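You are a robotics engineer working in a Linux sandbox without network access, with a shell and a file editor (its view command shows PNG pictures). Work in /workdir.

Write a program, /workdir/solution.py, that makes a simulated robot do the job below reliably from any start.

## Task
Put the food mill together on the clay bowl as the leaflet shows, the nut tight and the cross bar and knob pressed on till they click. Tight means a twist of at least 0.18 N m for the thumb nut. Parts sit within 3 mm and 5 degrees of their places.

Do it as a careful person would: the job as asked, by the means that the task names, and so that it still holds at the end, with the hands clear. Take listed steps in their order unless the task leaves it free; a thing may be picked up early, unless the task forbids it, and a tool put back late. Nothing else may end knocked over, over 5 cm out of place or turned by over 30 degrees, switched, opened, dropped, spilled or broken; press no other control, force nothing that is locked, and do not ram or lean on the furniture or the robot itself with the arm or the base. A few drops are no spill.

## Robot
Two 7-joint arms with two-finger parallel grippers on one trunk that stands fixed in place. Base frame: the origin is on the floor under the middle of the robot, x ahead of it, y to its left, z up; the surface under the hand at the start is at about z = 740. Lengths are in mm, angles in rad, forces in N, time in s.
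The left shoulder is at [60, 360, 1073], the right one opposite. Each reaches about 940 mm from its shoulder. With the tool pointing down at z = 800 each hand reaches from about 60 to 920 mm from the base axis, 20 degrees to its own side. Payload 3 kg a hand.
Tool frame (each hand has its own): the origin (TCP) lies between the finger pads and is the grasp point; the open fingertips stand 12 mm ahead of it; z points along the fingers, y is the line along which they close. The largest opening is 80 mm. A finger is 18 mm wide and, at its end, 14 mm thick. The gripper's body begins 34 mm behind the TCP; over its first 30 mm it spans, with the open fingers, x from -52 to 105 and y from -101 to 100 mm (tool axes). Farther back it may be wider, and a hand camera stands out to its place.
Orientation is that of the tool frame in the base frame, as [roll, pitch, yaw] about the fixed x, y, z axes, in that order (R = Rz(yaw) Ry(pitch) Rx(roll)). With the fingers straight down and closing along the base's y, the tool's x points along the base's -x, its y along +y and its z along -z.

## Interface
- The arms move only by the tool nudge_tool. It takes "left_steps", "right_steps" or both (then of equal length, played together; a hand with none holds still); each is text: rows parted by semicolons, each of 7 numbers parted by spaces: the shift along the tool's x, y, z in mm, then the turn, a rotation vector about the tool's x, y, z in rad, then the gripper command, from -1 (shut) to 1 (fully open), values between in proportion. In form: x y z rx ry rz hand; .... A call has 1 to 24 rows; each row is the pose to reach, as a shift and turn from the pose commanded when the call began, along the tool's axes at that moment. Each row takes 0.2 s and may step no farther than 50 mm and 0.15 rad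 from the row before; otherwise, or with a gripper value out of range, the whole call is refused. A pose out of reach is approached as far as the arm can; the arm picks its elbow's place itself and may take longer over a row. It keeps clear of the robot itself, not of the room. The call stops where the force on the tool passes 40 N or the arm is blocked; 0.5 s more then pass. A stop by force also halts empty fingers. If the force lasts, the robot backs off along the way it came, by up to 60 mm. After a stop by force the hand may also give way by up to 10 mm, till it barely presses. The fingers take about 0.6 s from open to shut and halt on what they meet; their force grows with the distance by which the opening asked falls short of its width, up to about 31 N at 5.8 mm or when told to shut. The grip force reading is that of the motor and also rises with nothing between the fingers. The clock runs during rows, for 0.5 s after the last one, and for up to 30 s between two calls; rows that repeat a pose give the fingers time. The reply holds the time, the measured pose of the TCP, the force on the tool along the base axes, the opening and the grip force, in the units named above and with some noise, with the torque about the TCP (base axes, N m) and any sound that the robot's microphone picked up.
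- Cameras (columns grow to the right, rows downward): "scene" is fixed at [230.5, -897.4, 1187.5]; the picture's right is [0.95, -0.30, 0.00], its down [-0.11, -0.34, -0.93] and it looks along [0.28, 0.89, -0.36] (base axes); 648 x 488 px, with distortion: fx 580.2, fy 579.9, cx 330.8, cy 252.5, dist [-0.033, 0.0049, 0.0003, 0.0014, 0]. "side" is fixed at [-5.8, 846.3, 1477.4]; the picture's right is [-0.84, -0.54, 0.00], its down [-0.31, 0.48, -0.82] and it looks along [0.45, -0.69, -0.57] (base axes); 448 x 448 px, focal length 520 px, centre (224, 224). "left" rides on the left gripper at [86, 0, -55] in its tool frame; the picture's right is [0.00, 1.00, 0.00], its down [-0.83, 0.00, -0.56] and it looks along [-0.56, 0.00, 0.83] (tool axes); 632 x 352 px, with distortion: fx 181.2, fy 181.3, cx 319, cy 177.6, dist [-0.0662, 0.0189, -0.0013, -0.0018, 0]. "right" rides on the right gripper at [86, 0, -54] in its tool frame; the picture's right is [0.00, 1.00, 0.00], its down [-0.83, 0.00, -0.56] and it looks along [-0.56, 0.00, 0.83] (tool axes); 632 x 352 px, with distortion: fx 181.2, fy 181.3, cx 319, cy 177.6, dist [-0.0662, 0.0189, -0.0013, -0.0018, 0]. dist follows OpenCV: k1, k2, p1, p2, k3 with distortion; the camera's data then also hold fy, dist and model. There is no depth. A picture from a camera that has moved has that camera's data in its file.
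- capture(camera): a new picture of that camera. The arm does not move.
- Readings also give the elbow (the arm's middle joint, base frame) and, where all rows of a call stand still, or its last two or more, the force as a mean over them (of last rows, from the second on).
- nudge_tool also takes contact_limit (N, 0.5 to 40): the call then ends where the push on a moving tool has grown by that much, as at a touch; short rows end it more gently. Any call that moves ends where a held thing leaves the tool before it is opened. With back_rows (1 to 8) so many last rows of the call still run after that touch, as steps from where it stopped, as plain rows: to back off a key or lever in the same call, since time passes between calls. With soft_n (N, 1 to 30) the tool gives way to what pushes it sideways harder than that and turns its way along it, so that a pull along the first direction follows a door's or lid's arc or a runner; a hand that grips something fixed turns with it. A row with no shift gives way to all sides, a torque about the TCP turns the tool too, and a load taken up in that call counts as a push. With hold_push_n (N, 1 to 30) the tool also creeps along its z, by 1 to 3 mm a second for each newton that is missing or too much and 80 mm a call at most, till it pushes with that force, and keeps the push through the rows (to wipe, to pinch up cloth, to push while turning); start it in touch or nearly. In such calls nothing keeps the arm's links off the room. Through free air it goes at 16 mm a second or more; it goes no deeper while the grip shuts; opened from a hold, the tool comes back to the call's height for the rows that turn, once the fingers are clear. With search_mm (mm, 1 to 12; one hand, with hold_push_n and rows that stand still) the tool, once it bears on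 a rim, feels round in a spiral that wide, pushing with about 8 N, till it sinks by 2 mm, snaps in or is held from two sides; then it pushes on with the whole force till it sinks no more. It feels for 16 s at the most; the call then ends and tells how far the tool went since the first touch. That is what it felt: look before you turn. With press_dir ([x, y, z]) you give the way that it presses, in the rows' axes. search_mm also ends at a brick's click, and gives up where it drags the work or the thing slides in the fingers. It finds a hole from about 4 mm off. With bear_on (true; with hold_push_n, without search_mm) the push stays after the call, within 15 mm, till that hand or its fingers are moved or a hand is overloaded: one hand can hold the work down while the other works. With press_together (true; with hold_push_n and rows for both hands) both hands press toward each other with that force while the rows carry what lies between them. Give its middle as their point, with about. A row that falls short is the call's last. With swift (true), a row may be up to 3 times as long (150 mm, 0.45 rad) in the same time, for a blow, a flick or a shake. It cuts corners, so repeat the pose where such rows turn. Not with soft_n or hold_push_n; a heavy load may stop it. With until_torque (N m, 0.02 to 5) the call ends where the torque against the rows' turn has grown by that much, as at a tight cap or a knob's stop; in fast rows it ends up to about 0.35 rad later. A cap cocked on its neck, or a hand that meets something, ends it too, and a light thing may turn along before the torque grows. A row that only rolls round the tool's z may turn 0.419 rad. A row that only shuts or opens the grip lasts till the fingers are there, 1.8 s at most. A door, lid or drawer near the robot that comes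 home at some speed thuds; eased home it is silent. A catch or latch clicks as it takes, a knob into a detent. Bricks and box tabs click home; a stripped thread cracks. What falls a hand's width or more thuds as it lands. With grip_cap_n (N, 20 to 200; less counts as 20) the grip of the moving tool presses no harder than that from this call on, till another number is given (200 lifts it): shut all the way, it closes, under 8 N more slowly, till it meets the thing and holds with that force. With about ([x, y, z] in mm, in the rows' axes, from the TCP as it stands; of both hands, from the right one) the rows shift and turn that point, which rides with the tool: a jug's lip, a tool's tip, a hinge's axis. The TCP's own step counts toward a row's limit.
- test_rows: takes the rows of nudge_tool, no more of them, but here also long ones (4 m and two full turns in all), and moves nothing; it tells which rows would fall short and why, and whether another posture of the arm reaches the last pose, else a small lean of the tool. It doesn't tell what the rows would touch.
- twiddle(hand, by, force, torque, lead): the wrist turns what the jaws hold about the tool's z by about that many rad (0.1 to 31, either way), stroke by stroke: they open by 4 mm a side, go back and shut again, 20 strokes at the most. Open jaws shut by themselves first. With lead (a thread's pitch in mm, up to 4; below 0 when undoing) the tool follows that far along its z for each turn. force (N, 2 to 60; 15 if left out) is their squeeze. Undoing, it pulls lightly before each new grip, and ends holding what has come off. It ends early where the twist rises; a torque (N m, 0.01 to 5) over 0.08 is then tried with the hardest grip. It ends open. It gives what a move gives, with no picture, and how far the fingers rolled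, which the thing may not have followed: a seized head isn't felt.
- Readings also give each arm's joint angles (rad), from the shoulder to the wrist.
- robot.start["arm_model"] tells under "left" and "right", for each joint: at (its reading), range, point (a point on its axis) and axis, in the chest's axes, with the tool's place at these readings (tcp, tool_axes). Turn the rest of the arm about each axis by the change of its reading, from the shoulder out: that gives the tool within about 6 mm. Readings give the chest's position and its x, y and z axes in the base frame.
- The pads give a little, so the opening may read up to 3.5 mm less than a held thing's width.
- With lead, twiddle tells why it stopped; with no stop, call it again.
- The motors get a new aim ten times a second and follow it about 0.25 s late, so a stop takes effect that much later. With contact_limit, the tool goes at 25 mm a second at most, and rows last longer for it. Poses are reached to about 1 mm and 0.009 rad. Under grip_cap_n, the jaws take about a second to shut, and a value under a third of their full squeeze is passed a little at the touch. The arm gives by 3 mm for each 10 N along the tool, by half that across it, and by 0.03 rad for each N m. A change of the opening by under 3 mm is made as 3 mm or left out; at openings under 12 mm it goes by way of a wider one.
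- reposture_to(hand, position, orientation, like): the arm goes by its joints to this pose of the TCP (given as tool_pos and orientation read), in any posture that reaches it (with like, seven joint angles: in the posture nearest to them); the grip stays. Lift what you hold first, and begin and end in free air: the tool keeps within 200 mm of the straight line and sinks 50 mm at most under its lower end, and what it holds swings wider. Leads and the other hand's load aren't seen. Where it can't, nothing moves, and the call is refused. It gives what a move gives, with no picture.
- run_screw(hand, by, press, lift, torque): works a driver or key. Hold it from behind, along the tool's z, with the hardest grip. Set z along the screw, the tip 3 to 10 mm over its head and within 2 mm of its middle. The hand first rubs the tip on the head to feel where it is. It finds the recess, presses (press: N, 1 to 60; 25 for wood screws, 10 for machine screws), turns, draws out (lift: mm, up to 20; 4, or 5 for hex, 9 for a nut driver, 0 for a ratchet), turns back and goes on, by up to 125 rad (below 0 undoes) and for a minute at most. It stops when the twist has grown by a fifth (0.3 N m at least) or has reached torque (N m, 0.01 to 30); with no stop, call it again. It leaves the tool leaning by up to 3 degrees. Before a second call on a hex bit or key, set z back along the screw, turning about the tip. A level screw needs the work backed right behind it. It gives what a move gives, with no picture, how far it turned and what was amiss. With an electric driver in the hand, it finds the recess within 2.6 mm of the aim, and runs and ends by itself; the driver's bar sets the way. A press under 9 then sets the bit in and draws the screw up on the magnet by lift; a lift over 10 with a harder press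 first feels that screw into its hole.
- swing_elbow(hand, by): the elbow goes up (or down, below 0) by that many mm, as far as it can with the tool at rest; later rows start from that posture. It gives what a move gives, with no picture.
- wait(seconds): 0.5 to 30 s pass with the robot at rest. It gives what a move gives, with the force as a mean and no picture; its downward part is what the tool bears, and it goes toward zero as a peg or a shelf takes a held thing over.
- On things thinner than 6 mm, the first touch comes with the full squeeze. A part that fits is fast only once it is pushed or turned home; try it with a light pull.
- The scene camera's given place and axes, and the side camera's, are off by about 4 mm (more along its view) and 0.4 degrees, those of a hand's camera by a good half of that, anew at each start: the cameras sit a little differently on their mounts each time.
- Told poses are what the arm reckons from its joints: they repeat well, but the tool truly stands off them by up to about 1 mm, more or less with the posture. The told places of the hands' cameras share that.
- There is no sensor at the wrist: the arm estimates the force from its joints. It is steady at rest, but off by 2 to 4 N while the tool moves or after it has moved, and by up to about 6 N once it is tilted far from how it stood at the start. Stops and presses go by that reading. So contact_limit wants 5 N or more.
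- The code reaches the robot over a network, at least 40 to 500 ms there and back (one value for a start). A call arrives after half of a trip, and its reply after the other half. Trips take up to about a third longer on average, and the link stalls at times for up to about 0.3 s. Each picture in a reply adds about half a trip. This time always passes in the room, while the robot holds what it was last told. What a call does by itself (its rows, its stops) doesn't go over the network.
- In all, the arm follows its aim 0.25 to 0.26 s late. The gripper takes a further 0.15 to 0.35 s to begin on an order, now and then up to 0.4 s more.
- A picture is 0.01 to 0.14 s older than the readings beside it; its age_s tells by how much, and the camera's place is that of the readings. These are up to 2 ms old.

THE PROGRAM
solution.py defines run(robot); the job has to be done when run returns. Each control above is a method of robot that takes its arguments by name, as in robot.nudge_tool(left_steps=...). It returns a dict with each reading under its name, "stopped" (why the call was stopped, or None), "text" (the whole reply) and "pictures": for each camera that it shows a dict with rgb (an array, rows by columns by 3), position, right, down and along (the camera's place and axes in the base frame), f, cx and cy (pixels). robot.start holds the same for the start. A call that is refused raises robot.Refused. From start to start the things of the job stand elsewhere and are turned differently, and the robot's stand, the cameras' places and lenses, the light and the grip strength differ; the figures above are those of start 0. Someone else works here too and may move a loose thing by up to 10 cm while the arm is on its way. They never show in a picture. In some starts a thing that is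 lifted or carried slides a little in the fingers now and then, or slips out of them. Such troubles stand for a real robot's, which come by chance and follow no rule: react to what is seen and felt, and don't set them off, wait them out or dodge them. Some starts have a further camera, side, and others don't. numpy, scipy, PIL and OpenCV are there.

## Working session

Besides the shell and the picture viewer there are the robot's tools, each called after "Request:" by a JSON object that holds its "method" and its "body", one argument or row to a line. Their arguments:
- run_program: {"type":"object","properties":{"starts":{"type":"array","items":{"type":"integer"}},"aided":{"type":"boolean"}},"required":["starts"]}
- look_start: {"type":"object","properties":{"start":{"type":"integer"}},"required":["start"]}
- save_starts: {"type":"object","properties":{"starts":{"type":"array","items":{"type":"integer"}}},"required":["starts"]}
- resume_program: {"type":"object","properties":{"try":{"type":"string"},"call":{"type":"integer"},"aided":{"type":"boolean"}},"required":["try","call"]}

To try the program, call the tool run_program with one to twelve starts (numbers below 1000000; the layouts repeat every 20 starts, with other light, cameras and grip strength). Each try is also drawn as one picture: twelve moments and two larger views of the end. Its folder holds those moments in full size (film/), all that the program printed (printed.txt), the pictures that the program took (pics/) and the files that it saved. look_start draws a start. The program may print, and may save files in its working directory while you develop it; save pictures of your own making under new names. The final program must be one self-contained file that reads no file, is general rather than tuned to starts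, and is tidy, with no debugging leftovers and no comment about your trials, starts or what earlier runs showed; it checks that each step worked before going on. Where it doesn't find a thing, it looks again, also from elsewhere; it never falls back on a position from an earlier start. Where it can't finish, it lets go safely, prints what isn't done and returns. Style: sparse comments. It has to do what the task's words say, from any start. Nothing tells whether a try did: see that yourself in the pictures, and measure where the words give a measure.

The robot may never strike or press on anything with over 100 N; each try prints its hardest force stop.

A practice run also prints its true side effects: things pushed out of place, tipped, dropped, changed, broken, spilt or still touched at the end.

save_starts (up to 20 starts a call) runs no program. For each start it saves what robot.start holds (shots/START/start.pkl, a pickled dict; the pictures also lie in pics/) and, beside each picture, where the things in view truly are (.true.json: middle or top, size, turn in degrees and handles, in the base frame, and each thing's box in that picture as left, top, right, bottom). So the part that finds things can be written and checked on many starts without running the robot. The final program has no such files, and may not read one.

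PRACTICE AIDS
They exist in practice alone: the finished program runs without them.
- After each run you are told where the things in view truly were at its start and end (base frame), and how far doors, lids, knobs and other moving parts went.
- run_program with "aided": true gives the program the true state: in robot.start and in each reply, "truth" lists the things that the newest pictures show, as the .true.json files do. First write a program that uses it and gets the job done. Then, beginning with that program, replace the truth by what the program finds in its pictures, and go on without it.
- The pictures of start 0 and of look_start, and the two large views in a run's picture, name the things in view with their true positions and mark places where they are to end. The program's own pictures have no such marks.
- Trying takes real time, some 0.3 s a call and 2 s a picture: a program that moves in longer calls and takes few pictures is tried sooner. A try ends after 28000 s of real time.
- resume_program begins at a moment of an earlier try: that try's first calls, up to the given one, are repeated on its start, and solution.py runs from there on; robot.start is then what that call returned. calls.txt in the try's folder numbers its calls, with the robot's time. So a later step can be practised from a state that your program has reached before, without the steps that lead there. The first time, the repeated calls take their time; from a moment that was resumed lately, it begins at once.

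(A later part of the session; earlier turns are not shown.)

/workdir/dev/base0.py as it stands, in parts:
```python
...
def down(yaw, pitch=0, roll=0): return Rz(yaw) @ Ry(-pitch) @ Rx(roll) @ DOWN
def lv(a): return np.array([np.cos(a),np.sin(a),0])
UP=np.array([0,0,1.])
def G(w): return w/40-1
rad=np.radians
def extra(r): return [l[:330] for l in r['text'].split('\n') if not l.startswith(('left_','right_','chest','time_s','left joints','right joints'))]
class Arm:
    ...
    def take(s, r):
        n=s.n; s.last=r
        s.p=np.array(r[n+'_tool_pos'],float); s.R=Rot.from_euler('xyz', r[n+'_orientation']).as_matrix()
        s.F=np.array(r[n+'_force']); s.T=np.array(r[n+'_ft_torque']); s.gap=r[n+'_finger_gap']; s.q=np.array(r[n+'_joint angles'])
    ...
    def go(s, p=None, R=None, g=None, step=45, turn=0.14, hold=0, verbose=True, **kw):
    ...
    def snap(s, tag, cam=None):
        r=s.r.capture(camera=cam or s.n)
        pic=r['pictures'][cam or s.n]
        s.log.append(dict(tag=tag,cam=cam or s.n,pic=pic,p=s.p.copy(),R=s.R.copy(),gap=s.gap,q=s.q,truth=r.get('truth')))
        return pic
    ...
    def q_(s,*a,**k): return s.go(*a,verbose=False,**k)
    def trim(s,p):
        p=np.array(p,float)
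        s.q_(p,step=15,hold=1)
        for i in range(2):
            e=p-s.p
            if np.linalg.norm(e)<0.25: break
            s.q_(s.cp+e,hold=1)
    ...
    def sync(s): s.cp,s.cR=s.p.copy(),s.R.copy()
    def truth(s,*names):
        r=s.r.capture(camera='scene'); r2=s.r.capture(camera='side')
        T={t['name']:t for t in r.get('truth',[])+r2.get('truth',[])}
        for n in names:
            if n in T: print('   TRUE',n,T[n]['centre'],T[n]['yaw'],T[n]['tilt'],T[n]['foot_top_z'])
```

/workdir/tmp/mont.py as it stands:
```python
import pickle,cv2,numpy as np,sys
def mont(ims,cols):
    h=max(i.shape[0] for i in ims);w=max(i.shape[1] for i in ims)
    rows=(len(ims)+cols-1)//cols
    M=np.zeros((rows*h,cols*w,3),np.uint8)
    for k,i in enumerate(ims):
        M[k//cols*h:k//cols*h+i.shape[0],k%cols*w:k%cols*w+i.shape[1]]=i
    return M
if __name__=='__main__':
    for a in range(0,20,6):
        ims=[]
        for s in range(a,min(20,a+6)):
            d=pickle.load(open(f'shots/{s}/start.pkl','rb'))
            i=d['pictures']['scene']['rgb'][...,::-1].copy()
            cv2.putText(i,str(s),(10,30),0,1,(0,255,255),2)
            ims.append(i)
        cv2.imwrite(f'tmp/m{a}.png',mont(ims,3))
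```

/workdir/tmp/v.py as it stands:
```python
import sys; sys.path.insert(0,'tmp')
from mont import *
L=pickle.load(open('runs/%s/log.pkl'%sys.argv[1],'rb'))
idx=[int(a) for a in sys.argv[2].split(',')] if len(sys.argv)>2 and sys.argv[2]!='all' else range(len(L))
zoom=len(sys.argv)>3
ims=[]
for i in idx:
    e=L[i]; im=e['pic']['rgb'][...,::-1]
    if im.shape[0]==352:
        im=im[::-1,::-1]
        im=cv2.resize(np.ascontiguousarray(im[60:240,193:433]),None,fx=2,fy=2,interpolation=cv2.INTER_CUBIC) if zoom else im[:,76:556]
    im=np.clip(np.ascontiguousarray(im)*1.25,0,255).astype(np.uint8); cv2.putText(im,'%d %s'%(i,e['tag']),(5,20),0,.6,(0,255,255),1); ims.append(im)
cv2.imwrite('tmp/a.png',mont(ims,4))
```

```bash
cd /workdir; cat runs/015_start11/printed.txt | cut -c1-250
```

```text
[510.   86.9 900.6] [508.8  14.8 894. ]
0 457.9 yaw -135.0 T [-0.08 -0.03 -0.01] F [0.2 1.8 0.1] gap 25.2 20.6 RF [0.8, -0.4, 4.2] [0.11, 0.22, 0.05] [508.5, 14.7, 891.3] []
1 463.6 yaw -135.1 T [-0.15 -0.06 -0.19] F [ 0.7  0.9 -0.1] gap 24.8 19.7 RF [1.2, 0.1, 4.2] [0.04, 0.21, 0.0] [508.6, 14.7, 891.3] []
2 469.1 yaw -135.1 T [-0.25  0.01 -0.09] F [0.7 2.2 1.2] gap 24.8 19.5 RF [1.4, 0.3, 3.9] [0.03, 0.18, 0.0] [508.6, 14.7, 891.3] []
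3 474.6 yaw -135.0 T [-0.12 -0.12  0.  ] F [0.2 1.3 0.6] gap 24.8 20.7 RF [1.1, 0.0, 4.2] [-0.02, 0.13, 0.01] [508.6, 14.7, 891.3] []
4 479.9 yaw -135.1 T [-0.09  0.14  0.03] F [0.9 1.3 2.1] gap 24.6 19.9 RF [1.3, 0.0, 4.1] [0.02, 0.16, 0.11] [508.6, 14.7, 891.3] []
5 485.1 yaw -134.8 T [-0.09 -0.08 -0.16] F [-0.1  0.8  0.1] gap 24.4 19.4 RF [1.2, 0.2, 4.3] [-0.01, 0.17, 0.09] [508.6, 14.7, 891.3] []
   TRUE thumb nut [510.0, 86.0, 890.0] 165.0 0 [883.0, 898.0]
   TRUE crank arm [508.0, 52.0, 883.0] -93.0 1 [869.0, 898.0]
   TRUE mill paddle [510.0, 86.0, 843.0] -100.0 0 [797.0, 889.0]
6 491.7 yaw -135.1 T [-0.32 -0.03 -0.08] F [-0.1  1.3 -0.8] gap 23.6 18.2 RF [1.2, 0.3, 4.2] [0.02, 0.17, 0.07] [508.6, 14.7, 891.3] []
7 497.3 yaw -135.0 T [-0.07  0.04 -0.22] F [0.7 0.7 0. ] gap 23.6 20.5 RF [1.6, 0.5, 4.5] [0.04, 0.16, 0.09] [508.5, 14.7, 891.3] []
8 502.7 yaw -135.2 T [-0.17  0.08 -0.02] F [0.4 1.2 0. ] gap 23.6 20.8 RF [1.3, 0.1, 4.4] [0.08, 0.19, 0.05] [508.5, 14.7, 891.3] []
9 507.8 yaw -135.3 T [-0.02 -0.05 -0.07] F [1.1 0.5 0.2] gap 23.6 20.3 RF [1.4, 0.3, 4.2] [0.06, 0.21, 0.07] [508.6, 14.7, 891.3] []
10 513.4 yaw -135.1 T [-0.16  0.04 -0.12] F [ 1.3  0.8 -0.5] gap 23.6 20.8 RF [1.7, 0.4, 4.4] [0.04, 0.19, 0.14] [508.5, 14.8, 891.3] []
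11 518.6 yaw -135.0 T [-0.1   0.07 -0.27] F [0.7 1.9 0.3] gap 23.6 19.3 RF [1.8, 0.3, 4.1] [0.05, 0.16, 0.11] [508.6, 14.7, 891.3] []
   TRUE thumb nut [510.0, 87.0, 889.0] -22.0 0 [881.0, 896.0]
   TRUE crank arm [508.0, 52.0, 883.0] -93.0 2 [869.0, 898.0]
   TRUE mill paddle [510.0, 87.0, 843.0] -100.0 0 [797.0, 889.0]
12 525.4 yaw -135.2 T [-0.09 -0.03 -0.21] F [0.7 0.7 0.5] gap 23.6 20.7 RF [1.8, 0.4, 4.5] [0.02, 0.11, 0.11] [508.6, 14.7, 891.3] []
13 530.9 yaw -135.1 T [-0.12  0.   -0.17] F [0.9 1.  0.8] gap 23.6 20.7 RF [1.4, -0.1, 4.7] [0.06, 0.1, 0.13] [508.6, 14.7, 891.3] []
14 536.1 yaw -135.2 T [-0.14  0.01 -0.02] F [ 0.   1.9 -0.4] gap 23.6 19.4 RF [1.5, -0.3, 4.4] [0.06, 0.12, 0.15] [508.6, 14.7, 891.3] []
15 541.4 yaw -135.0 T [-0.23 -0.11 -0.27] F [-0.5  2.3  0.9] gap 23.6 20.7 RF [1.3, 0.2, 4.3] [0.09, 0.15, 0.13] [508.5, 14.7, 891.3] []
16 546.9 yaw -135.0 T [-0.16  0.15  0.01] F [1.4 1.8 0.6] gap 23.6 20.2 RF [1.5, 0.2, 4.2] [0.05, 0.15, 0.14] [508.5, 14.7, 891.3] []
17 552.1 yaw -135.3 T [-0.22 -0.07 -0.14] F [ 0.2  2.4 -0.8] gap 23.6 20.1 RF [1.5, 0.3, 4.5] [0.02, 0.16, 0.09] [508.5, 14.6, 891.4] []
   TRUE thumb nut [510.0, 86.0, 887.0] 158.0 0 [880.0, 895.0]
   TRUE crank arm [508.0, 52.0, 884.0] -93.0 1 [869.0, 898.0]
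   TRUE mill paddle [510.0, 86.0, 843.0] -99.0 0 [797.0, 889.0]
18 558.7 yaw -134.8 T [-0.11  0.12 -0.05] F [0.7 1.9 0.2] gap 23.6 20.8 RF [1.2, 1.1, 7.6] [-0.07, 0.1, 0.03] [508.5, 14.5, 892.5] []
grip 562.1 yaw -44.8 T [-0.09  0.02 -0.09] F [0.7 1.7 0.2] gap 23.6 20.7 RF [1.4, 1.4, 8.8] [0.02, 0.05, -0.03] [508.8, 14.5, 892.6] []
15 563.5 yaw -59.8 T [-0.08  0.05 -0.09] F [ 1.5  1.3 -0.1] gap 23.6 20.2 RF [0.6, 0.4, 9.0] [-0.03, 0.05, -0.01] [508.6, 14.3, 892.8] []
30 564.9 yaw -74.9 T [-0.14  0.03  0.11] F [0.9 2.1 0.9] gap 23.6 21.0 RF [-0.7, 0.0, 9.2] [-0.01, 0.13, -0.01] [508.2, 14.5, 892.7] []
45 566.3 yaw -89.5 T [-0.13  0.    0.19] F [2.9 0.4 0. ] gap 23.8 20.4 RF [-2.2, 0.4, 9.2] [-0.04, 0.17, -0.04] [507.7, 15.1, 892.8] []
open 567.9 yaw -90.1 T [-0.11  0.18 -0.06] F [0.5 1.4 0.2] gap 32.8 0.1 RF [0.7, 0.9, 8.6] [0.02, 0.17, -0.06] [508.7, 14.7, 892.6] []
   TRUE thumb nut [511.0, 86.0, 887.0] 26.0 1 [879.0, 895.0]
   TRUE crank arm [509.0, 52.0, 884.0] -94.0 1 [871.0, 898.0]
   TRUE mill paddle [511.0, 87.0, 843.0] -101.0 1 [797.0, 890.0]
   TRUE thumb nut [511.0, 86.0, 887.0] 26.0 1 [879.0, 895.0]
   TRUE crank arm [509.0, 52.0, 884.0] -94.0 1 [871.0, 898.0]
   TRUE mill paddle [511.0, 87.0, 843.0] -101.0 1 [796.0, 890.0]
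   TRUE mill hopper [468.0, 86.0, 832.0] -89.0 0 [791.0, 872.0]
   TRUE clay bowl [509.0, 87.0, 781.0] -96.0 0 [740.0, 821.0]
```

```bash
cd /workdir
tail -1 runs/015_start11/calls.txt
cat > dev/e10.py <<'EOF'
def run(robot):
    log=[]
    L=Arm(robot,'left',log); R=Arm(robot,'right',log); print(L.p,R.p)
    N=np.array([509.7,86.6,897.]); A=45; B=np.array([509.7,86.4,740])
    def w(tag,r=None):
        r=r or robot.wait(seconds=.5); L.take(r); print(tag,r['time_s'],'yaw %.1f'%np.degrees(np.arctan2(-L.R[1,0],-L.R[0,0])),'T',L.T,'F',L.F,'gap',L.gap,r['left_grasp_force'],'RF',r['right_force'],r['right_ft_torque'],r['right_tool_pos'],extra(r))
        return r
    try:
        R.cp=np.array([508.9,14.8,891.]); R.q_(R.cp+4*UP,g=G(13)); R.sync()
        L.q_(N,down(rad(-45)),G(33),turn=.4); w('grip',L.q_(g=-1))
        for a in range(15,91,15):
            w(a,L.q_(N,down(rad(-45-a)),turn=.14))
        w('open',L.q_(g=G(33))); L.truth('thumb nut','crank arm','mill paddle','mill hopper')
        L.snap('nut'); R.snap('hold')
        L.q_(N+120*UP); L.q_(N+[-60,220,150],down(rad(-90)))
        R.q_(R.p-R.R[:,2]*50,g=G(30)); K=np.array([573.3,-191.4,740])
        R.q_(K+[-30,100,240],down(rad(90))); R.q_(K+100*UP,g=G(50),grip_cap_n=200); R.snap('knob'); R.trim(K+28*UP); R.go(g=-1); R.q_(K+220*UP); R.snap('held')
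        P=B+68*lv(rad(-93.5))+[0.5,0,0]; P[2]=897+28+12
        R.trim(P+30*UP); R.snap('over'); R.trim(P); R.snap('over'); R.truth('crank knob','crank arm')
        for lim in (6,6,6,6):
            P[2]=878.5+28-10
            r=R.go(P,step=4,contact_limit=lim); R.truth('crank knob','crank arm','mill hopper')
            if 'heard' in r['text']: break
        R.snap('on')
        R.go(g=G(50)); R.q_(R.p+60*UP); R.snap('off'); R.truth('crank knob','crank arm','mill hopper','thumb nut','cross bar')
        R.q_(R.p+[0,-50,60]); R.snap('off')
    finally:
        pickle.dump(log,open('log.pkl','wb'))
EOF
cat dev/base0.py dev/e10.py > solution.py
```

```text
334 572.0 s capture
```

Request:
{"method": "resume_program", "body": {
  "try": "runs/015_start11",
  "call": 334,
  "aided": true
}}

```text
start 11: the program ran to its end; ended at 646 s after 56 calls; force stops 0; side effects: none; picture: runs/016_start11/film.png
truly, at the start (base frame, mm): clay bowl middle [509.0, 87.0, 781.0], turned -96.0 degrees; mill hopper middle [672.0, 412.0, 780.0], turned 144.0 degrees; sieve disc middle [402.0, 306.0, 750.0], turned 14.0 degrees; mill paddle middle [578.0, -96.0, 786.0], turned -96.0 degrees; mill spring middle [456.0, -378.0, 757.0], turned 62.0 degrees; crank arm middle [272.0, -86.0, 753.0], turned -87.0 degrees; cross bar middle [437.0, -152.0, 759.0], turned -87.0 degrees; thumb nut middle [363.0, -416.0, 747.0], turned -45.0 degrees; crank knob middle [573.0, -192.0, 759.0], turned -104.0 degrees; wide drying board middle [398.0, -174.0, 748.0], turned -87.0 degrees; instruction leaflet middle [806.0, -145.0, 873.0], turned -83.0 degrees
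truly, at the end (base frame, mm): clay bowl middle [509.0, 87.0, 781.0], turned -96.0 degrees; mill hopper middle [468.0, 86.0, 832.0], turned -89.0 degrees; sieve disc middle [511.0, 87.0, 805.0], turned 58.0 degrees; mill paddle middle [511.0, 86.0, 843.0], turned -101.0 degrees; mill spring middle [510.0, 87.0, 843.0], turned 51.0 degrees; crank arm middle [509.0, 52.0, 884.0], turned -94.0 degrees; cross bar middle [510.0, 87.0, 865.0], turned -90.0 degrees; thumb nut middle [511.0, 86.0, 887.0], turned -62.0 degrees; crank knob middle [506.0, 18.0, 900.0], turned -104.0 degrees; wide drying board middle [398.0, -174.0, 748.0], turned -87.0 degrees; instruction leaflet middle [806.0, -145.0, 873.0], turned -83.0 degrees
909.0, 947.0]
   TRUE crank arm [509.0, 53.0, 884.0] -94.0 0 [871.0, 897.0]
right t 627.8 at [506.1  18.3 908.2] err [ 0.05 -0.23 11.7 ] rerr [-0.   -1.59 -0.2 ] F [-0.4  0.5 -0.3] T [-0.05 -0.1  -0.08] gap 30.2 gf 34.4 ["stopped in row 9 (right hand): the force on the tool changed by as much as was asked; the commanded pose now lies on the row's line, as far along as the tool got"]
   TRUE crank knob [506.0, 18.0, 900.0] -104.0 0 [880.0, 919.0]
   TRUE crank arm [509.0, 52.0, 884.0] -94.0 0 [871.0, 897.0]
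   TRUE mill hopper [468.0, 86.0, 832.0] -89.0 0 [791.0, 872.0]
right t 630.8 at [506.4  18.2 908.2] err [ 0.35 -0.33 11.7 ] rerr [0. 0. 0.] F [-0.5  0.4  0.7] T [-0.06 -0.03 -0.08] gap 30.2 gf 34.3 ["stopped in row 2 (right hand): the force on the tool changed by as much as was asked; the commanded pose now lies on the row's line, as far along as the tool got"]
   TRUE crank knob [507.0, 18.0, 900.0] -104.0 0 [880.0, 919.0]
   TRUE crank arm [509.0, 52.0, 884.0] -93.0 0 [871.0, 897.0]
   TRUE mill hopper [468.0, 86.0, 832.0] -89.0 0 [791.0, 872.0]
right t 633.7 at [506.1  18.3 908.2] err [ 0.05 -0.23 11.7 ] rerr [-2.  0. -0.] F [-0.8  0.   1.2] T [-0.01 -0.1  -0.03] gap 30.2 gf 34.1 ["stopped in row 2 (right hand): the force on the tool changed by as much as was asked; the commanded pose now lies on the row's line, as far along as the tool got"]
   TRUE crank knob [506.0, 18.0, 900.0] -104.0 0 [880.0, 919.0]
   TRUE crank arm [509.0, 52.0, 884.0] -94.0 0 [871.0, 897.0]
   TRUE mill hopper [468.0, 86.0, 832.0] -89.0 0 [791.0, 872.0]
right t 636.5 at [506.6  18.2 908.1] err [ 0.55 -0.33 11.6 ] rerr [ 2. -0.  0.] F [-0.2  0.4  1.1] T [-0.08 -0.04 -0.04] gap 30.2 gf 33.9 ["stopped in row 2 (right hand): the force on the tool changed by as much as was asked; the commanded pose now lies on the row's line, as far along as the tool got"]
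   TRUE crank knob [507.0, 18.0, 900.0] -104.0 0 [880.0, 919.0]
   TRUE crank arm [509.0, 52.0, 884.0] -94.0 0 [871.0, 897.0]
   TRUE mill hopper [468.0, 86.0, 832.0] -89.0 0 [791.0, 872.0]
right t 640.4 at [505.7  18.4 908.1] err [-0.9  0.2  0. ] rerr [0. 0. 0.] F [0.  0.2 0. ] T [ 0.01 -0.08 -0.06] gap 50.2 gf 0.0 []
   TRUE crank knob [506.0, 18.0, 900.0] -104.0 0 [881.0, 919.0]
   TRUE crank arm [509.0, 52.0, 884.0] -94.0 0 [871.0, 897.0]
   TRUE mill hopper [468.0, 86.0, 832.0] -89.0 0 [791.0, 872.0]
   TRUE thumb nut [511.0, 86.0, 887.0] -62.0 0 [879.0, 894.0]
   TRUE cross bar [510.0, 87.0, 865.0] -90.0 0 [861.0, 869.0]
```

```bash
cd /workdir; cat runs/016_start11/printed.txt | cut -c1-350; python3 tmp/v.py 016_start11 all
```

```text
[509.   86.3 898.4] [508.7  14.9 892.6]
grip 576.6 yaw -45.0 T [-0.13  0.05 -0.07] F [0.6 1.5 0. ] gap 24.0 19.8 RF [0.4, 1.2, 2.3] [-0.07, 0.14, -0.09] [508.6, 14.7, 894.5] []
15 578.1 yaw -59.8 T [ 0.03  0.02 -0.03] F [1.5 0.6 0.2] gap 24.0 19.7 RF [0.0, 1.4, 2.0] [-0.07, 0.14, -0.09] [508.6, 14.7, 894.5] []
30 579.5 yaw -74.8 T [-0.23  0.09  0.14] F [ 1.7  1.3 -0.5] gap 24.0 19.9 RF [-0.9, 0.9, 2.5] [-0.05, 0.15, -0.11] [508.5, 14.7, 894.5] []
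45 580.9 yaw -89.8 T [-0.07  0.01  0.24] F [1.7 0.6 0.3] gap 24.0 19.6 RF [-1.3, 1.2, 2.6] [-0.06, 0.15, -0.11] [508.1, 14.7, 894.8] []
60 582.3 yaw -104.4 T [0.   0.09 0.1 ] F [2.3 0.4 0.3] gap 24.0 19.5 RF [-1.5, 1.3, 2.4] [-0.04, 0.2, 0.0] [508.0, 14.9, 894.8] []
75 583.7 yaw -119.5 T [ 0.18 -0.13  0.03] F [ 3.9 -0.5  0.4] gap 24.0 19.7 RF [-2.4, 1.7, 2.1] [-0.07, 0.2, -0.01] [507.7, 15.0, 894.7] []
90 585.2 yaw -134.5 T [-0.13 -0.17  0.2 ] F [4.7 0.5 0.4] gap 24.0 20.3 RF [-3.1, 1.6, 2.5] [-0.07, 0.21, -0.02] [507.6, 15.1, 894.7] []
open 587.7 yaw -134.1 T [-0.09 -0.11 -0.11] F [0.7 1.2 0.4] gap 33.0 0.0 RF [1.3, 1.2, 2.3] [-0.05, 0.18, -0.02] [508.9, 14.5, 895.0] []
   TRUE thumb nut [511.0, 87.0, 887.0] -62.0 0 [879.0, 894.0]
   TRUE crank arm [509.0, 53.0, 884.0] -94.0 0 [871.0, 897.0]
   TRUE mill paddle [511.0, 87.0, 843.0] -101.0 0 [797.0, 889.0]
   TRUE mill hopper [468.0, 86.0, 832.0] -89.0 0 [791.0, 872.0]
right t 608.0 at [ 573.2 -191.6  767.7] err [-0.3 -0.2  1.1] rerr [-2.    3.59 -1.21] F [-0.2 -0.4  1.6] T [-0.09 -0.02 -0.04] gap 30.2 gf 34.1 []
   TRUE crank knob [507.0, 18.0, 928.0] -104.0 0 [909.0, 947.0]
   TRUE crank arm [509.0, 53.0, 884.0] -94.0 0 [871.0, 897.0]
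right t 627.8 at [506.1  18.3 908.2] err [ 0.05 -0.23 11.7 ] rerr [-0.   -1.59 -0.2 ] F [-0.4  0.5 -0.3] T [-0.05 -0.1  -0.08] gap 30.2 gf 34.4 ["stopped in row 9 (right hand): the force on the tool changed by as much as was asked; the commanded pose now lies on the row's line, as far along as the tool got"]
   TRUE crank knob [506.0, 18.0, 900.0] -104.0 0 [880.0, 919.0]
   TRUE crank arm [509.0, 52.0, 884.0] -94.0 0 [871.0, 897.0]
   TRUE mill hopper [468.0, 86.0, 832.0] -89.0 0 [791.0, 872.0]
right t 630.8 at [506.4  18.2 908.2] err [ 0.35 -0.33 11.7 ] rerr [0. 0. 0.] F [-0.5  0.4  0.7] T [-0.06 -0.03 -0.08] gap 30.2 gf 34.3 ["stopped in row 2 (right hand): the force on the tool changed by as much as was asked; the commanded pose now lies on the row's line, as far along as the tool got"]
   TRUE crank knob [507.0, 18.0, 900.0] -104.0 0 [880.0, 919.0]
   TRUE crank arm [509.0, 52.0, 884.0] -93.0 0 [871.0, 897.0]
   TRUE mill hopper [468.0, 86.0, 832.0] -89.0 0 [791.0, 872.0]
right t 633.7 at [506.1  18.3 908.2] err [ 0.05 -0.23 11.7 ] rerr [-2.  0. -0.] F [-0.8  0.   1.2] T [-0.01 -0.1  -0.03] gap 30.2 gf 34.1 ["stopped in row 2 (right hand): the force on the tool changed by as much as was asked; the commanded pose now lies on the row's line, as far along as the tool got"]
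   TRUE crank knob [506.0, 18.0, 900.0] -104.0 0 [880.0, 919.0]
   TRUE crank arm [509.0, 52.0, 884.0] -94.0 0 [871.0, 897.0]
   TRUE mill hopper [468.0, 86.0, 832.0] -89.0 0 [791.0, 872.0]
right t 636.5 at [506.6  18.2 908.1] err [ 0.55 -0.33 11.6 ] rerr [ 2. -0.  0.] F [-0.2  0.4  1.1] T [-0.08 -0.04 -0.04] gap 30.2 gf 33.9 ["stopped in row 2 (right hand): the force on the tool changed by as much as was asked; the commanded pose now lies on the row's line, as far along as the tool got"]
   TRUE crank knob [507.0, 18.0, 900.0] -104.0 0 [880.0, 919.0]
   TRUE crank arm [509.0, 52.0, 884.0] -94.0 0 [871.0, 897.0]
   TRUE mill hopper [468.0, 86.0, 832.0] -89.0 0 [791.0, 872.0]
right t 640.4 at [505.7  18.4 908.1] err [-0.9  0.2  0. ] rerr [0. 0. 0.] F [0.  0.2 0. ] T [ 0.01 -0.08 -0.06] gap 50.2 gf 0.0 []
   TRUE crank knob [506.0, 18.0, 900.0] -104.0 0 [881.0, 919.0]
   TRUE crank arm [509.0, 52.0, 884.0] -94.0 0 [871.0, 897.0]
   TRUE mill hopper [468.0, 86.0, 832.0] -89.0 0 [791.0, 872.0]
   TRUE thumb nut [511.0, 86.0, 887.0] -62.0 0 [879.0, 894.0]
   TRUE cross bar [510.0, 87.0, 865.0] -90.0 0 [861.0, 869.0]
```

```bash
cd /workdir
tail -22 runs/016_start11/calls.txt
cat > dev/e11.py <<'EOF'
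def run(robot):
    log=[]
    L=Arm(robot,'left',log); R=Arm(robot,'right',log); print(L.p,R.p); R.g=-1
    try:
        P=np.array([506.1,18.4,878.5+28-14])
        for lim in (10,14,18,22,26,30):
            r=R.go(P,step=2,contact_limit=lim); R.truth('crank knob','crank arm','mill hopper')
            if 'heard' in r['text']: break
        R.snap('on')
        R.go(R.p+2*UP,contact_limit=5)
        R.go(g=G(50)); R.q_(R.p+60*UP); R.snap('off'); R.truth('crank knob','crank arm','mill hopper','thumb nut','cross bar')
        R.q_(R.p+[0,-50,60]); R.snap('off')
    finally:
        pickle.dump(log,open('log.pkl','wb'))
EOF
cat dev/base0.py dev/e11.py > solution.py
```

```text
369 624.0 s capture
370 624.8 s capture
371 627.8 s nudge_tool
372 628.4 s capture
373 629.1 s capture
374 630.8 s nudge_tool
375 631.3 s capture
376 632.0 s capture
377 633.7 s nudge_tool
378 634.2 s capture
379 634.9 s capture
380 636.5 s nudge_tool
381 637.0 s capture
382 637.8 s capture
383 638.5 s capture
384 640.4 s nudge_tool
385 641.8 s nudge_tool
386 642.3 s capture
387 643.0 s capture
388 643.8 s capture
389 645.4 s nudge_tool
390 645.8 s capture
```

Request:
{"method": "resume_program", "body": {
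  "try": "runs/016_start11",
  "call": 383,
  "aided": true
}}

```text
start 11: the program ran to its end; ended at 658 s after 18 calls; force stops 0; side effects: none; picture: runs/017_start11/film.png
truly, at the start (base frame, mm): clay bowl middle [509.0, 87.0, 781.0], turned -96.0 degrees; mill hopper middle [672.0, 412.0, 780.0], turned 144.0 degrees; sieve disc middle [402.0, 306.0, 750.0], turned 14.0 degrees; mill paddle middle [578.0, -96.0, 786.0], turned -96.0 degrees; mill spring middle [456.0, -378.0, 757.0], turned 62.0 degrees; crank arm middle [272.0, -86.0, 753.0], turned -87.0 degrees; cross bar middle [437.0, -152.0, 759.0], turned -87.0 degrees; thumb nut middle [363.0, -416.0, 747.0], turned -45.0 degrees; crank knob middle [573.0, -192.0, 759.0], turned -104.0 degrees; wide drying board middle [398.0, -174.0, 748.0], turned -87.0 degrees; instruction leaflet middle [806.0, -145.0, 873.0], turned -83.0 degrees
truly, at the end (base frame, mm): clay bowl middle [509.0, 87.0, 781.0], turned -96.0 degrees; mill hopper middle [468.0, 86.0, 832.0], turned -90.0 degrees; sieve disc middle [510.0, 86.0, 805.0], turned 58.0 degrees; mill paddle middle [510.0, 86.0, 843.0], turned -101.0 degrees; mill spring middle [509.0, 86.0, 843.0], turned 52.0 degrees; crank arm middle [508.0, 52.0, 884.0], turned -93.0 degrees; cross bar middle [510.0, 87.0, 865.0], turned -90.0 degrees; thumb nut middle [510.0, 86.0, 887.0], turned -61.0 degrees; crank knob middle [506.0, 18.0, 898.0], turned -103.0 degrees; wide drying board middle [398.0, -174.0, 748.0], turned -87.0 degrees; instruction leaflet middle [806.0, -145.0, 873.0], turned -83.0 degrees
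[ 450.4  306.5 1046.8] [506.6  18.4 908.2]
right t 640.5 at [506.3  18.4 908.3] err [ 0.2  0.  15.8] rerr [0. 0. 0.] F [-0.5  0.4  2.4] T [ 0.01 -0.1  -0.1 ] gap 30.2 gf 33.8 ["stopped in row 4 (right hand): the force on the tool changed by as much as was asked; the commanded pose now lies on the row's line, as far along as the tool got"]
   TRUE crank knob [507.0, 18.0, 900.0] -104.0 0 [880.0, 919.0]
   TRUE crank arm [509.0, 52.0, 884.0] -94.0 0 [871.0, 897.0]
   TRUE mill hopper [468.0, 86.0, 832.0] -89.0 0 [791.0, 872.0]
right t 643.9 at [506.6  18.7 908.2] err [ 0.5  0.3 15.7] rerr [-2.  0. -0.] F [-0.5  0.   2.8] T [-0.03 -0.07 -0.14] gap 30.2 gf 34.1 ["stopped in row 5 (right hand): the force on the tool changed by as much as was asked; the commanded pose now lies on the row's line, as far along as the tool got"]
   TRUE crank knob [507.0, 18.0, 900.0] -104.0 0 [880.0, 919.0]
   TRUE crank arm [509.0, 53.0, 884.0] -93.0 0 [871.0, 897.0]
   TRUE mill hopper [468.0, 87.0, 832.0] -89.0 0 [791.0, 872.0]
right t 647.5 at [506.5  18.6 906.9] err [ 0.4  0.2 14.4] rerr [ 2.    2.18 -0.  ] F [-0.4 -0.1  1. ] T [ 0.18  0.08 -0.07] gap 30.2 gf 34.1 ['heard: snap', "stopped in row 6 (right hand): the force on the tool changed by as much as was asked; the commanded pose now lies on the row's line, as far along as the tool got"]
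   TRUE crank knob [507.0, 18.0, 898.0] -104.0 0 [879.0, 917.0]
   TRUE crank arm [509.0, 52.0, 884.0] -93.0 0 [871.0, 897.0]
   TRUE mill hopper [468.0, 87.0, 832.0] -89.0 0 [791.0, 872.0]
right t 650.9 at [505.4  18.5 908.2] err [-1.1 -0.1 -0.7] rerr [-3.   -2.18  0.  ] F [-0.7 -0.1 -2.5] T [ 0.01 -0.06 -0.06] gap 30.2 gf 33.5 []
right t 652.5 at [505.8  18.7 909.4] err [-0.7  0.1  0.5] rerr [-3.   -2.18  0.  ] F [-1.  -0.7  0.1] T [-0.03 -0.15 -0.11] gap 50.2 gf 0.1 []
   TRUE crank knob [506.0, 18.0, 898.0] -103.0 0 [879.0, 917.0]
   TRUE crank arm [508.0, 52.0, 884.0] -93.0 0 [871.0, 897.0]
   TRUE mill hopper [468.0, 86.0, 832.0] -90.0 0 [791.0, 872.0]
   TRUE thumb nut [510.0, 86.0, 887.0] -61.0 0 [879.0, 894.0]
   TRUE cross bar [510.0, 87.0, 865.0] -90.0 0 [861.0, 869.0]
```

```bash
cd /workdir; cat runs/017_start11/printed.txt | cut -c1-420; python3 tmp/v.py 016_start11 all
```

```text
[ 450.4  306.5 1046.8] [506.6  18.4 908.2]
right t 640.5 at [506.3  18.4 908.3] err [ 0.2  0.  15.8] rerr [0. 0. 0.] F [-0.5  0.4  2.4] T [ 0.01 -0.1  -0.1 ] gap 30.2 gf 33.8 ["stopped in row 4 (right hand): the force on the tool changed by as much as was asked; the commanded pose now lies on the row's line, as far along as the tool got"]
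   TRUE crank knob [507.0, 18.0, 900.0] -104.0 0 [880.0, 919.0]
   TRUE crank arm [509.0, 52.0, 884.0] -94.0 0 [871.0, 897.0]
   TRUE mill hopper [468.0, 86.0, 832.0] -89.0 0 [791.0, 872.0]
right t 643.9 at [506.6  18.7 908.2] err [ 0.5  0.3 15.7] rerr [-2.  0. -0.] F [-0.5  0.   2.8] T [-0.03 -0.07 -0.14] gap 30.2 gf 34.1 ["stopped in row 5 (right hand): the force on the tool changed by as much as was asked; the commanded pose now lies on the row's line, as far along as the tool got"]
   TRUE crank knob [507.0, 18.0, 900.0] -104.0 0 [880.0, 919.0]
   TRUE crank arm [509.0, 53.0, 884.0] -93.0 0 [871.0, 897.0]
   TRUE mill hopper [468.0, 87.0, 832.0] -89.0 0 [791.0, 872.0]
right t 647.5 at [506.5  18.6 906.9] err [ 0.4  0.2 14.4] rerr [ 2.    2.18 -0.  ] F [-0.4 -0.1  1. ] T [ 0.18  0.08 -0.07] gap 30.2 gf 34.1 ['heard: snap', "stopped in row 6 (right hand): the force on the tool changed by as much as was asked; the commanded pose now lies on the row's line, as far along as the tool got"]
   TRUE crank knob [507.0, 18.0, 898.0] -104.0 0 [879.0, 917.0]
   TRUE crank arm [509.0, 52.0, 884.0] -93.0 0 [871.0, 897.0]
   TRUE mill hopper [468.0, 87.0, 832.0] -89.0 0 [791.0, 872.0]
right t 650.9 at [505.4  18.5 908.2] err [-1.1 -0.1 -0.7] rerr [-3.   -2.18  0.  ] F [-0.7 -0.1 -2.5] T [ 0.01 -0.06 -0.06] gap 30.2 gf 33.5 []
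right t 652.5 at [505.8  18.7 909.4] err [-0.7  0.1  0.5] rerr [-3.   -2.18  0.  ] F [-1.  -0.7  0.1] T [-0.03 -0.15 -0.11] gap 50.2 gf 0.1 []
   TRUE crank knob [506.0, 18.0, 898.0] -103.0 0 [879.0, 917.0]
   TRUE crank arm [508.0, 52.0, 884.0] -93.0 0 [871.0, 897.0]
   TRUE mill hopper [468.0, 86.0, 832.0] -90.0 0 [791.0, 872.0]
   TRUE thumb nut [510.0, 86.0, 887.0] -61.0 0 [879.0, 894.0]
   TRUE cross bar [510.0, 87.0, 865.0] -90.0 0 [861.0, 869.0]
```

```bash
cd /workdir
python3 tmp/v.py 016_start11 all; ls runs/017_start11/film
```

```text
00_571s.png
01_603s.png
02_603s.png
03_635s.png
04_641s.png
05_641s.png
06_644s.png
07_644s.png
08_648s.png
09_655s.png
10_655s.png
11_658s.png
```

View /workdir/runs/017_start11/film.png

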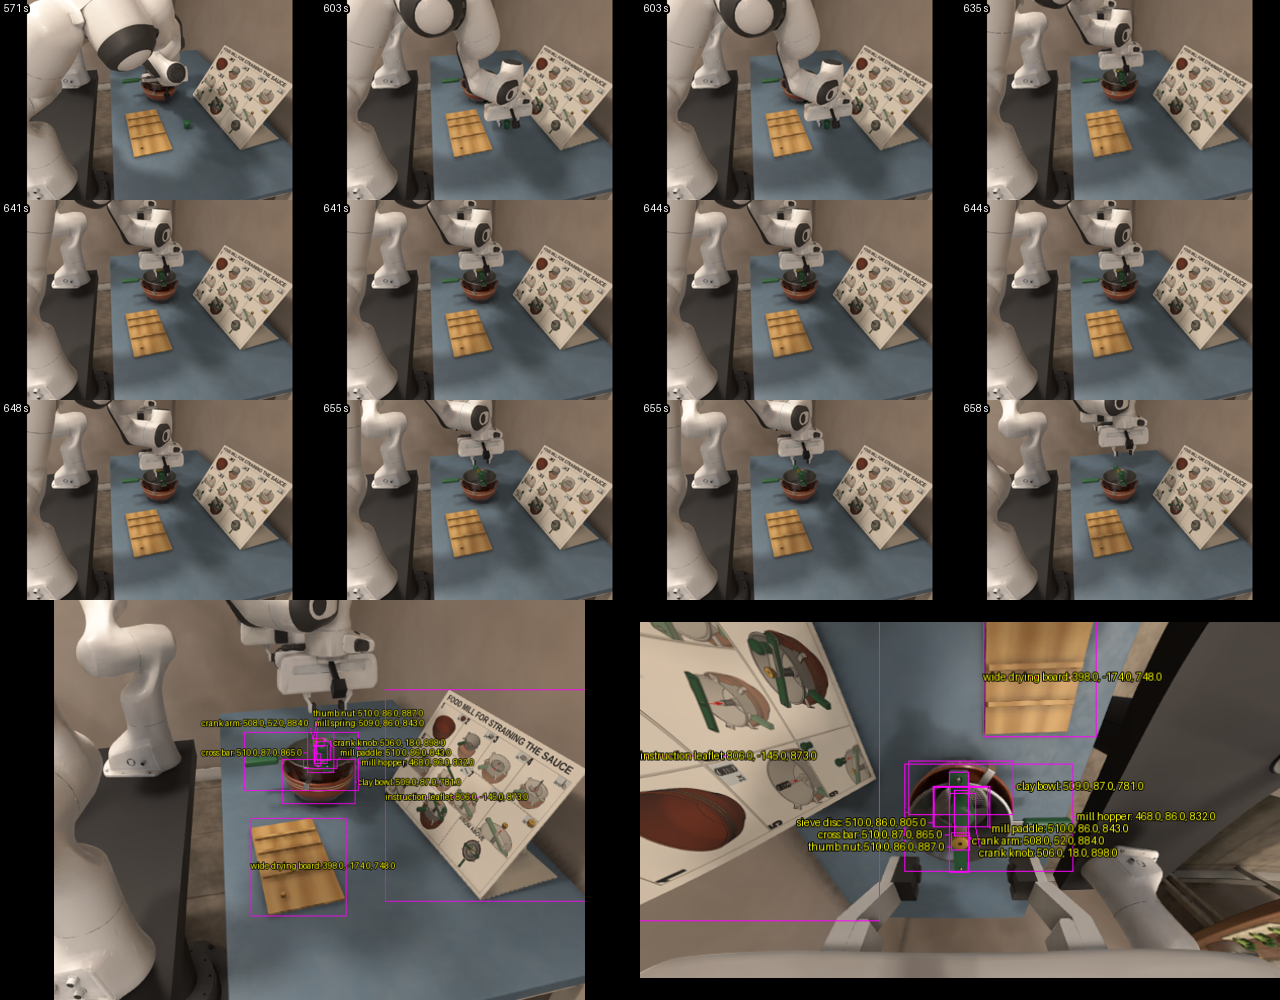

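View /workdir/tmp/a.png

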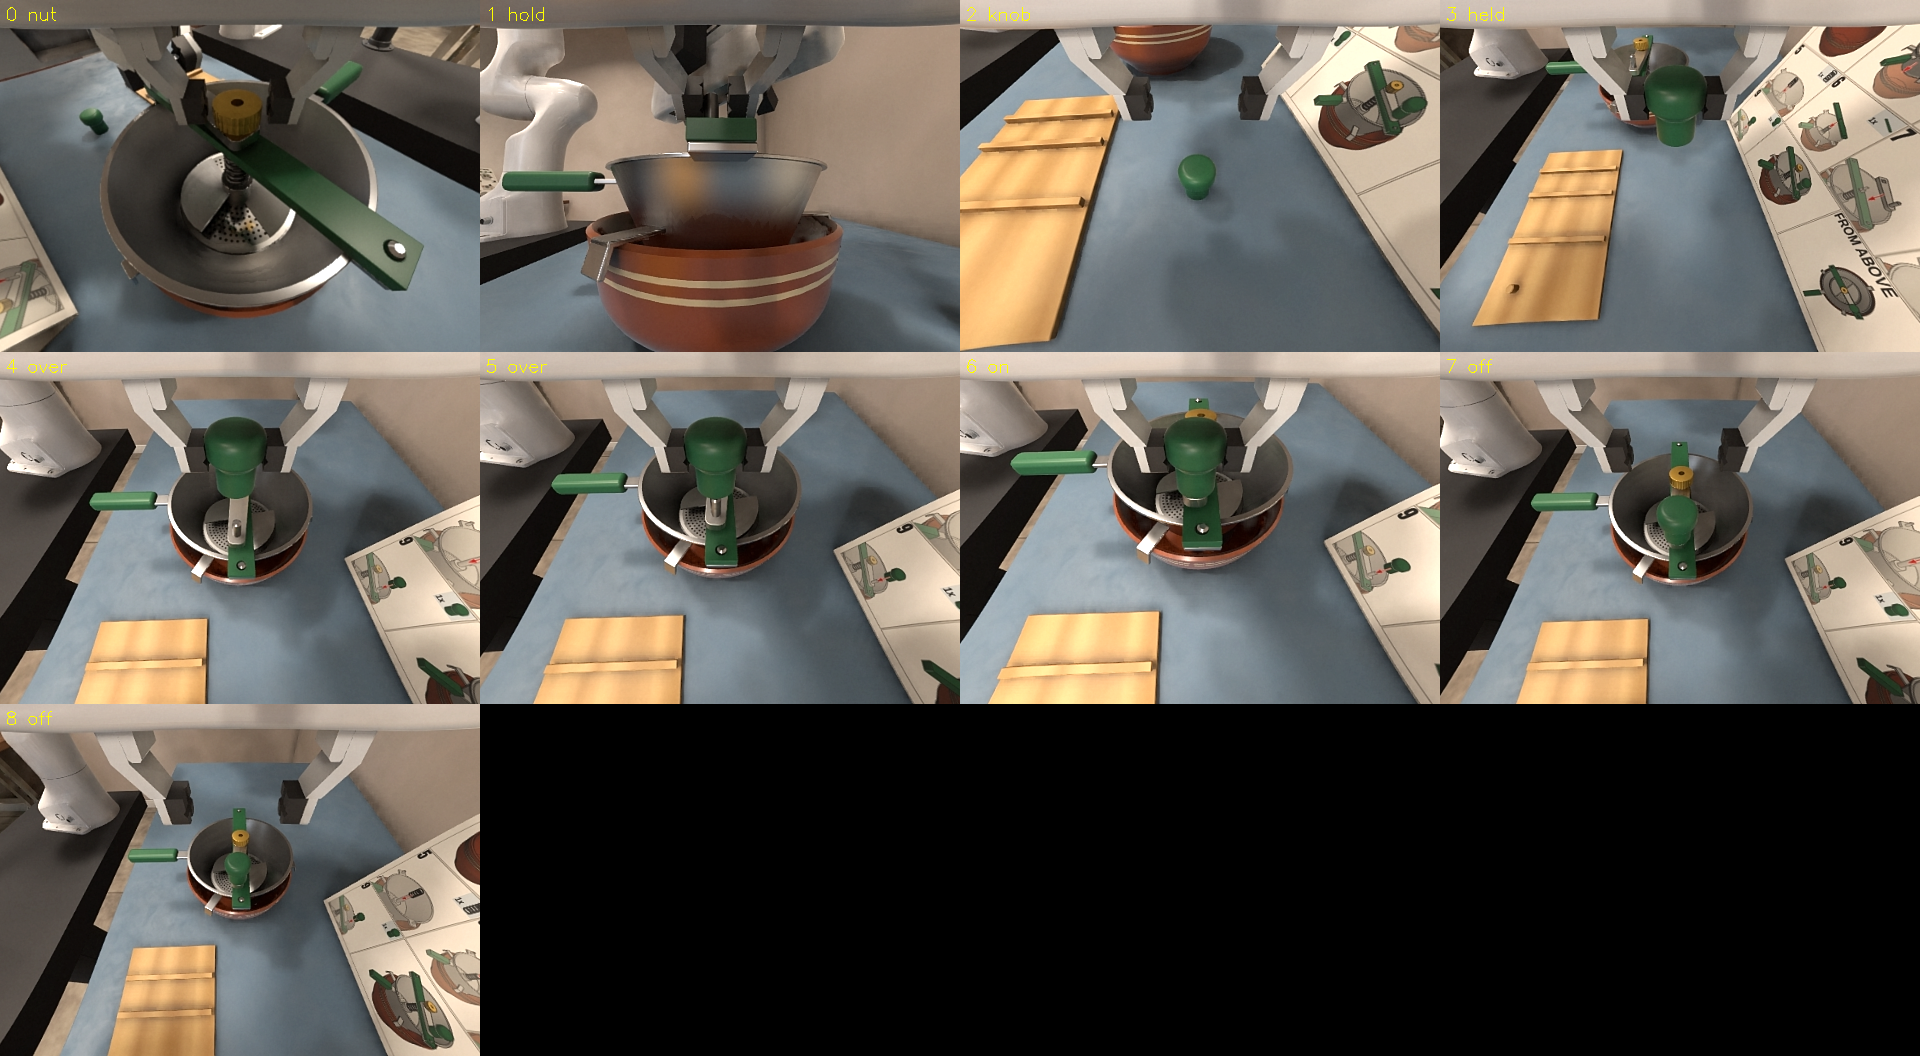

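```bash
cd /workdir && cat > dev/e12.py <<'EOF'
def run(robot):
    log=[]
    L=Arm(robot,'left',log); R=Arm(robot,'right',log); print(L.p,R.p)
    N=np.array([509.7,86.6,897.]); A=45; B=np.array([509.7,86.4,740])
    def w(tag,r=None):
        r=r or robot.wait(seconds=.5); L.take(r); print(tag,r['time_s'],'yaw %.1f'%np.degrees(np.arctan2(-L.R[1,0],-L.R[0,0])),'T',L.T,'F',L.F,'gap',L.gap,r['left_grasp_force'],'RF',r['right_force'],r['right_ft_torque'],r['right_tool_pos'],extra(r))
        return r
    def tr():
        r=robot.capture(camera='left'); print('    ',[(t['name'][-6:],t['yaw']) for t in r['truth'] if t['name'] in ('thumb nut','crank arm','mill paddle','mill hopper')])
    try:
        R.cp=np.array([508.9,14.8,891.]); R.q_(R.cp+4*UP,g=G(13)); R.sync()
        L.q_(N,down(rad(-45)),G(33),turn=.4); w('grip',L.q_(g=-1))
        w(90,L.q_(N,down(rad(-135)),turn=.2)); tr()
        for a in (4,8,12,16,20,30):
            w(-a,L.q_(N,down(rad(-135+a)),turn=.14)); tr()
        w('open',L.q_(g=G(33))); tr()
        for k in range(3):
            L.q_(N,down(rad(-45)),G(33),turn=.4); w('grip',L.q_(g=-1))
            w(45,L.q_(N,down(rad(-90)),turn=.2)); tr()
            w(90,L.q_(N,down(rad(-135)),turn=.2)); tr()
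            w('open',L.q_(g=G(33)))
    finally:
        pickle.dump(log,open('log.pkl','wb'))
EOF
cat dev/base0.py dev/e12.py > solution.py
```

```text
(no output)
```

Request:
{"method": "resume_program", "body": {
  "try": "runs/015_start11",
  "call": 334,
  "aided": true
}}

```text
start 11: the program ran to its end; ended at 630 s after 40 calls; force stops 0; side effects: none; picture: runs/018_start11/film.png
truly, at the start (base frame, mm): clay bowl middle [509.0, 87.0, 781.0], turned -96.0 degrees; mill hopper middle [672.0, 412.0, 780.0], turned 144.0 degrees; sieve disc middle [402.0, 306.0, 750.0], turned 14.0 degrees; mill paddle middle [578.0, -96.0, 786.0], turned -96.0 degrees; mill spring middle [456.0, -378.0, 757.0], turned 62.0 degrees; crank arm middle [272.0, -86.0, 753.0], turned -87.0 degrees; cross bar middle [437.0, -152.0, 759.0], turned -87.0 degrees; thumb nut middle [363.0, -416.0, 747.0], turned -45.0 degrees; crank knob middle [573.0, -192.0, 759.0], turned -104.0 degrees; wide drying board middle [398.0, -174.0, 748.0], turned -87.0 degrees; instruction leaflet middle [806.0, -145.0, 873.0], turned -83.0 degrees
truly, at the end (base frame, mm): clay bowl middle [509.0, 87.0, 781.0], turned -96.0 degrees; mill hopper middle [469.0, 86.0, 832.0], turned -90.0 degrees; sieve disc middle [510.0, 86.0, 805.0], turned 59.0 degrees; mill paddle middle [510.0, 87.0, 843.0], turned -100.0 degrees; mill spring middle [510.0, 87.0, 843.0], turned 54.0 degrees; crank arm middle [509.0, 53.0, 884.0], turned -93.0 degrees; cross bar middle [511.0, 86.0, 865.0], turned -90.0 degrees; thumb nut middle [510.0, 87.0, 887.0], turned -78.0 degrees; crank knob middle [573.0, -192.0, 759.0], turned -104.0 degrees; wide drying board middle [398.0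, -174.0, 748.0], turned -87.0 degrees; instruction leaflet middle [806.0, -145.0, 873.0], turned -83.0 degrees
] [-0.02, 0.1, -0.17] [509.7, 14.0, 894.7] []
     [('hopper', -89.0), ('paddle', -94.0), ('nk arm', -87.0), ('mb nut', -38.0)]
open 593.6 yaw -104.7 T [-0.26 -0.02  0.05] F [ 0.3  2.  -0.2] gap 32.8 0.1 RF [0.7, 1.5, 2.2] [0.04, 0.13, -0.05] [508.7, 14.6, 894.8] []
     [('hopper', -89.0), ('paddle', -96.0), ('nk arm', -88.0), ('mb nut', -39.0)]
grip 597.6 yaw -45.2 T [-0.16 -0.08 -0.2 ] F [-0.8  1.  -0.1] gap 25.2 20.2 RF [1.2, 1.3, 2.3] [-0.01, 0.11, -0.14] [509.1, 14.4, 894.8] []
45 599.9 yaw -89.6 T [-0.36 -0.01  0.04] F [3.  3.3 0.2] gap 24.4 21.3 RF [-2.9, 0.5, 2.3] [-0.1, 0.06, -0.08] [507.4, 14.8, 894.5] []
     [('hopper', -89.0), ('paddle', -103.0), ('nk arm', -95.0), ('mb nut', -61.0)]
90 603.1 yaw -134.5 T [-0.23 -0.13  0.12] F [1.8 1.6 0.1] gap 23.6 20.0 RF [-1.4, 0.8, 2.1] [-0.16, 0.04, -0.04] [508.3, 14.4, 894.4] []
     [('hopper', -89.0), ('paddle', -101.0), ('nk arm', -93.0), ('mb nut', -66.0)]
open 605.7 yaw -135.0 T [-0.2   0.05 -0.06] F [0.1 1.7 0.1] gap 32.8 0.1 RF [0.7, 0.9, 3.0] [-0.05, 0.06, -0.03] [508.7, 14.4, 894.6] []
grip 609.4 yaw -44.7 T [-0.14  0.09  0.09] F [2.1 1.3 0.2] gap 23.6 19.0 RF [-0.6, 1.5, 3.0] [-0.22, 0.05, 0.01] [508.2, 14.6, 894.6] []
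45 612.1 yaw -89.7 T [-0.1  -0.02 -0.22] F [ 0.6  1.3 -0.5] gap 24.4 18.8 RF [0.8, 1.4, 2.6] [-0.21, 0.03, -0.05] [508.6, 14.5, 894.7] []
     [('hopper', -90.0), ('paddle', -100.0), ('nk arm', -93.0), ('mb nut', -74.0)]
90 615.3 yaw -135.0 T [-0.19  0.02 -0.24] F [-0.7  1.3  0.3] gap 23.8 17.3 RF [2.1, 0.8, 2.4] [-0.11, 0.15, -0.01] [509.2, 14.6, 894.8] []
     [('hopper', -90.0), ('paddle', -96.0), ('nk arm', -88.0), ('mb nut', -70.0)]
open 617.6 yaw -135.0 T [-0.19  0.02 -0.17] F [0.1 1.6 0.3] gap 32.8 0.1 RF [0.9, 0.9, 2.4] [-0.1, 0.16, 0.01] [508.8, 14.7, 894.8] []
grip 621.2 yaw -44.8 T [-0.13  0.03  0.03] F [-0.1  1.1 -0.1] gap 23.8 20.0 RF [1.5, 0.6, 2.6] [-0.06, 0.08, -0.1] [509.1, 14.6, 894.8] []
45 623.5 yaw -89.7 T [-0.21  0.02  0.01] F [1.9 2.2 0.8] gap 24.8 19.2 RF [0.3, 0.7, 3.0] [-0.17, -0.07, -0.14] [508.8, 14.7, 894.8] []
     [('hopper', -90.0), ('paddle', -101.0), ('nk arm', -93.0), ('mb nut', -79.0)]
90 626.7 yaw -134.8 T [-0.16  0.13 -0.05] F [ 1.2  0.7 -0.2] gap 24.8 16.8 RF [0.8, 0.5, 2.6] [-0.18, -0.02, -0.13] [509.0, 14.6, 894.8] []
     [('hopper', -90.0), ('paddle', -100.0), ('nk arm', -93.0), ('mb nut', -78.0)]
open 629.3 yaw -134.8 T [-0.13  0.11 -0.03] F [ 0.8  0.8 -0.3] gap 32.8 0.1 RF [0.8, 0.5, 2.6] [-0.19, -0.01, -0.14] [508.9, 14.6, 894.8] []
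```

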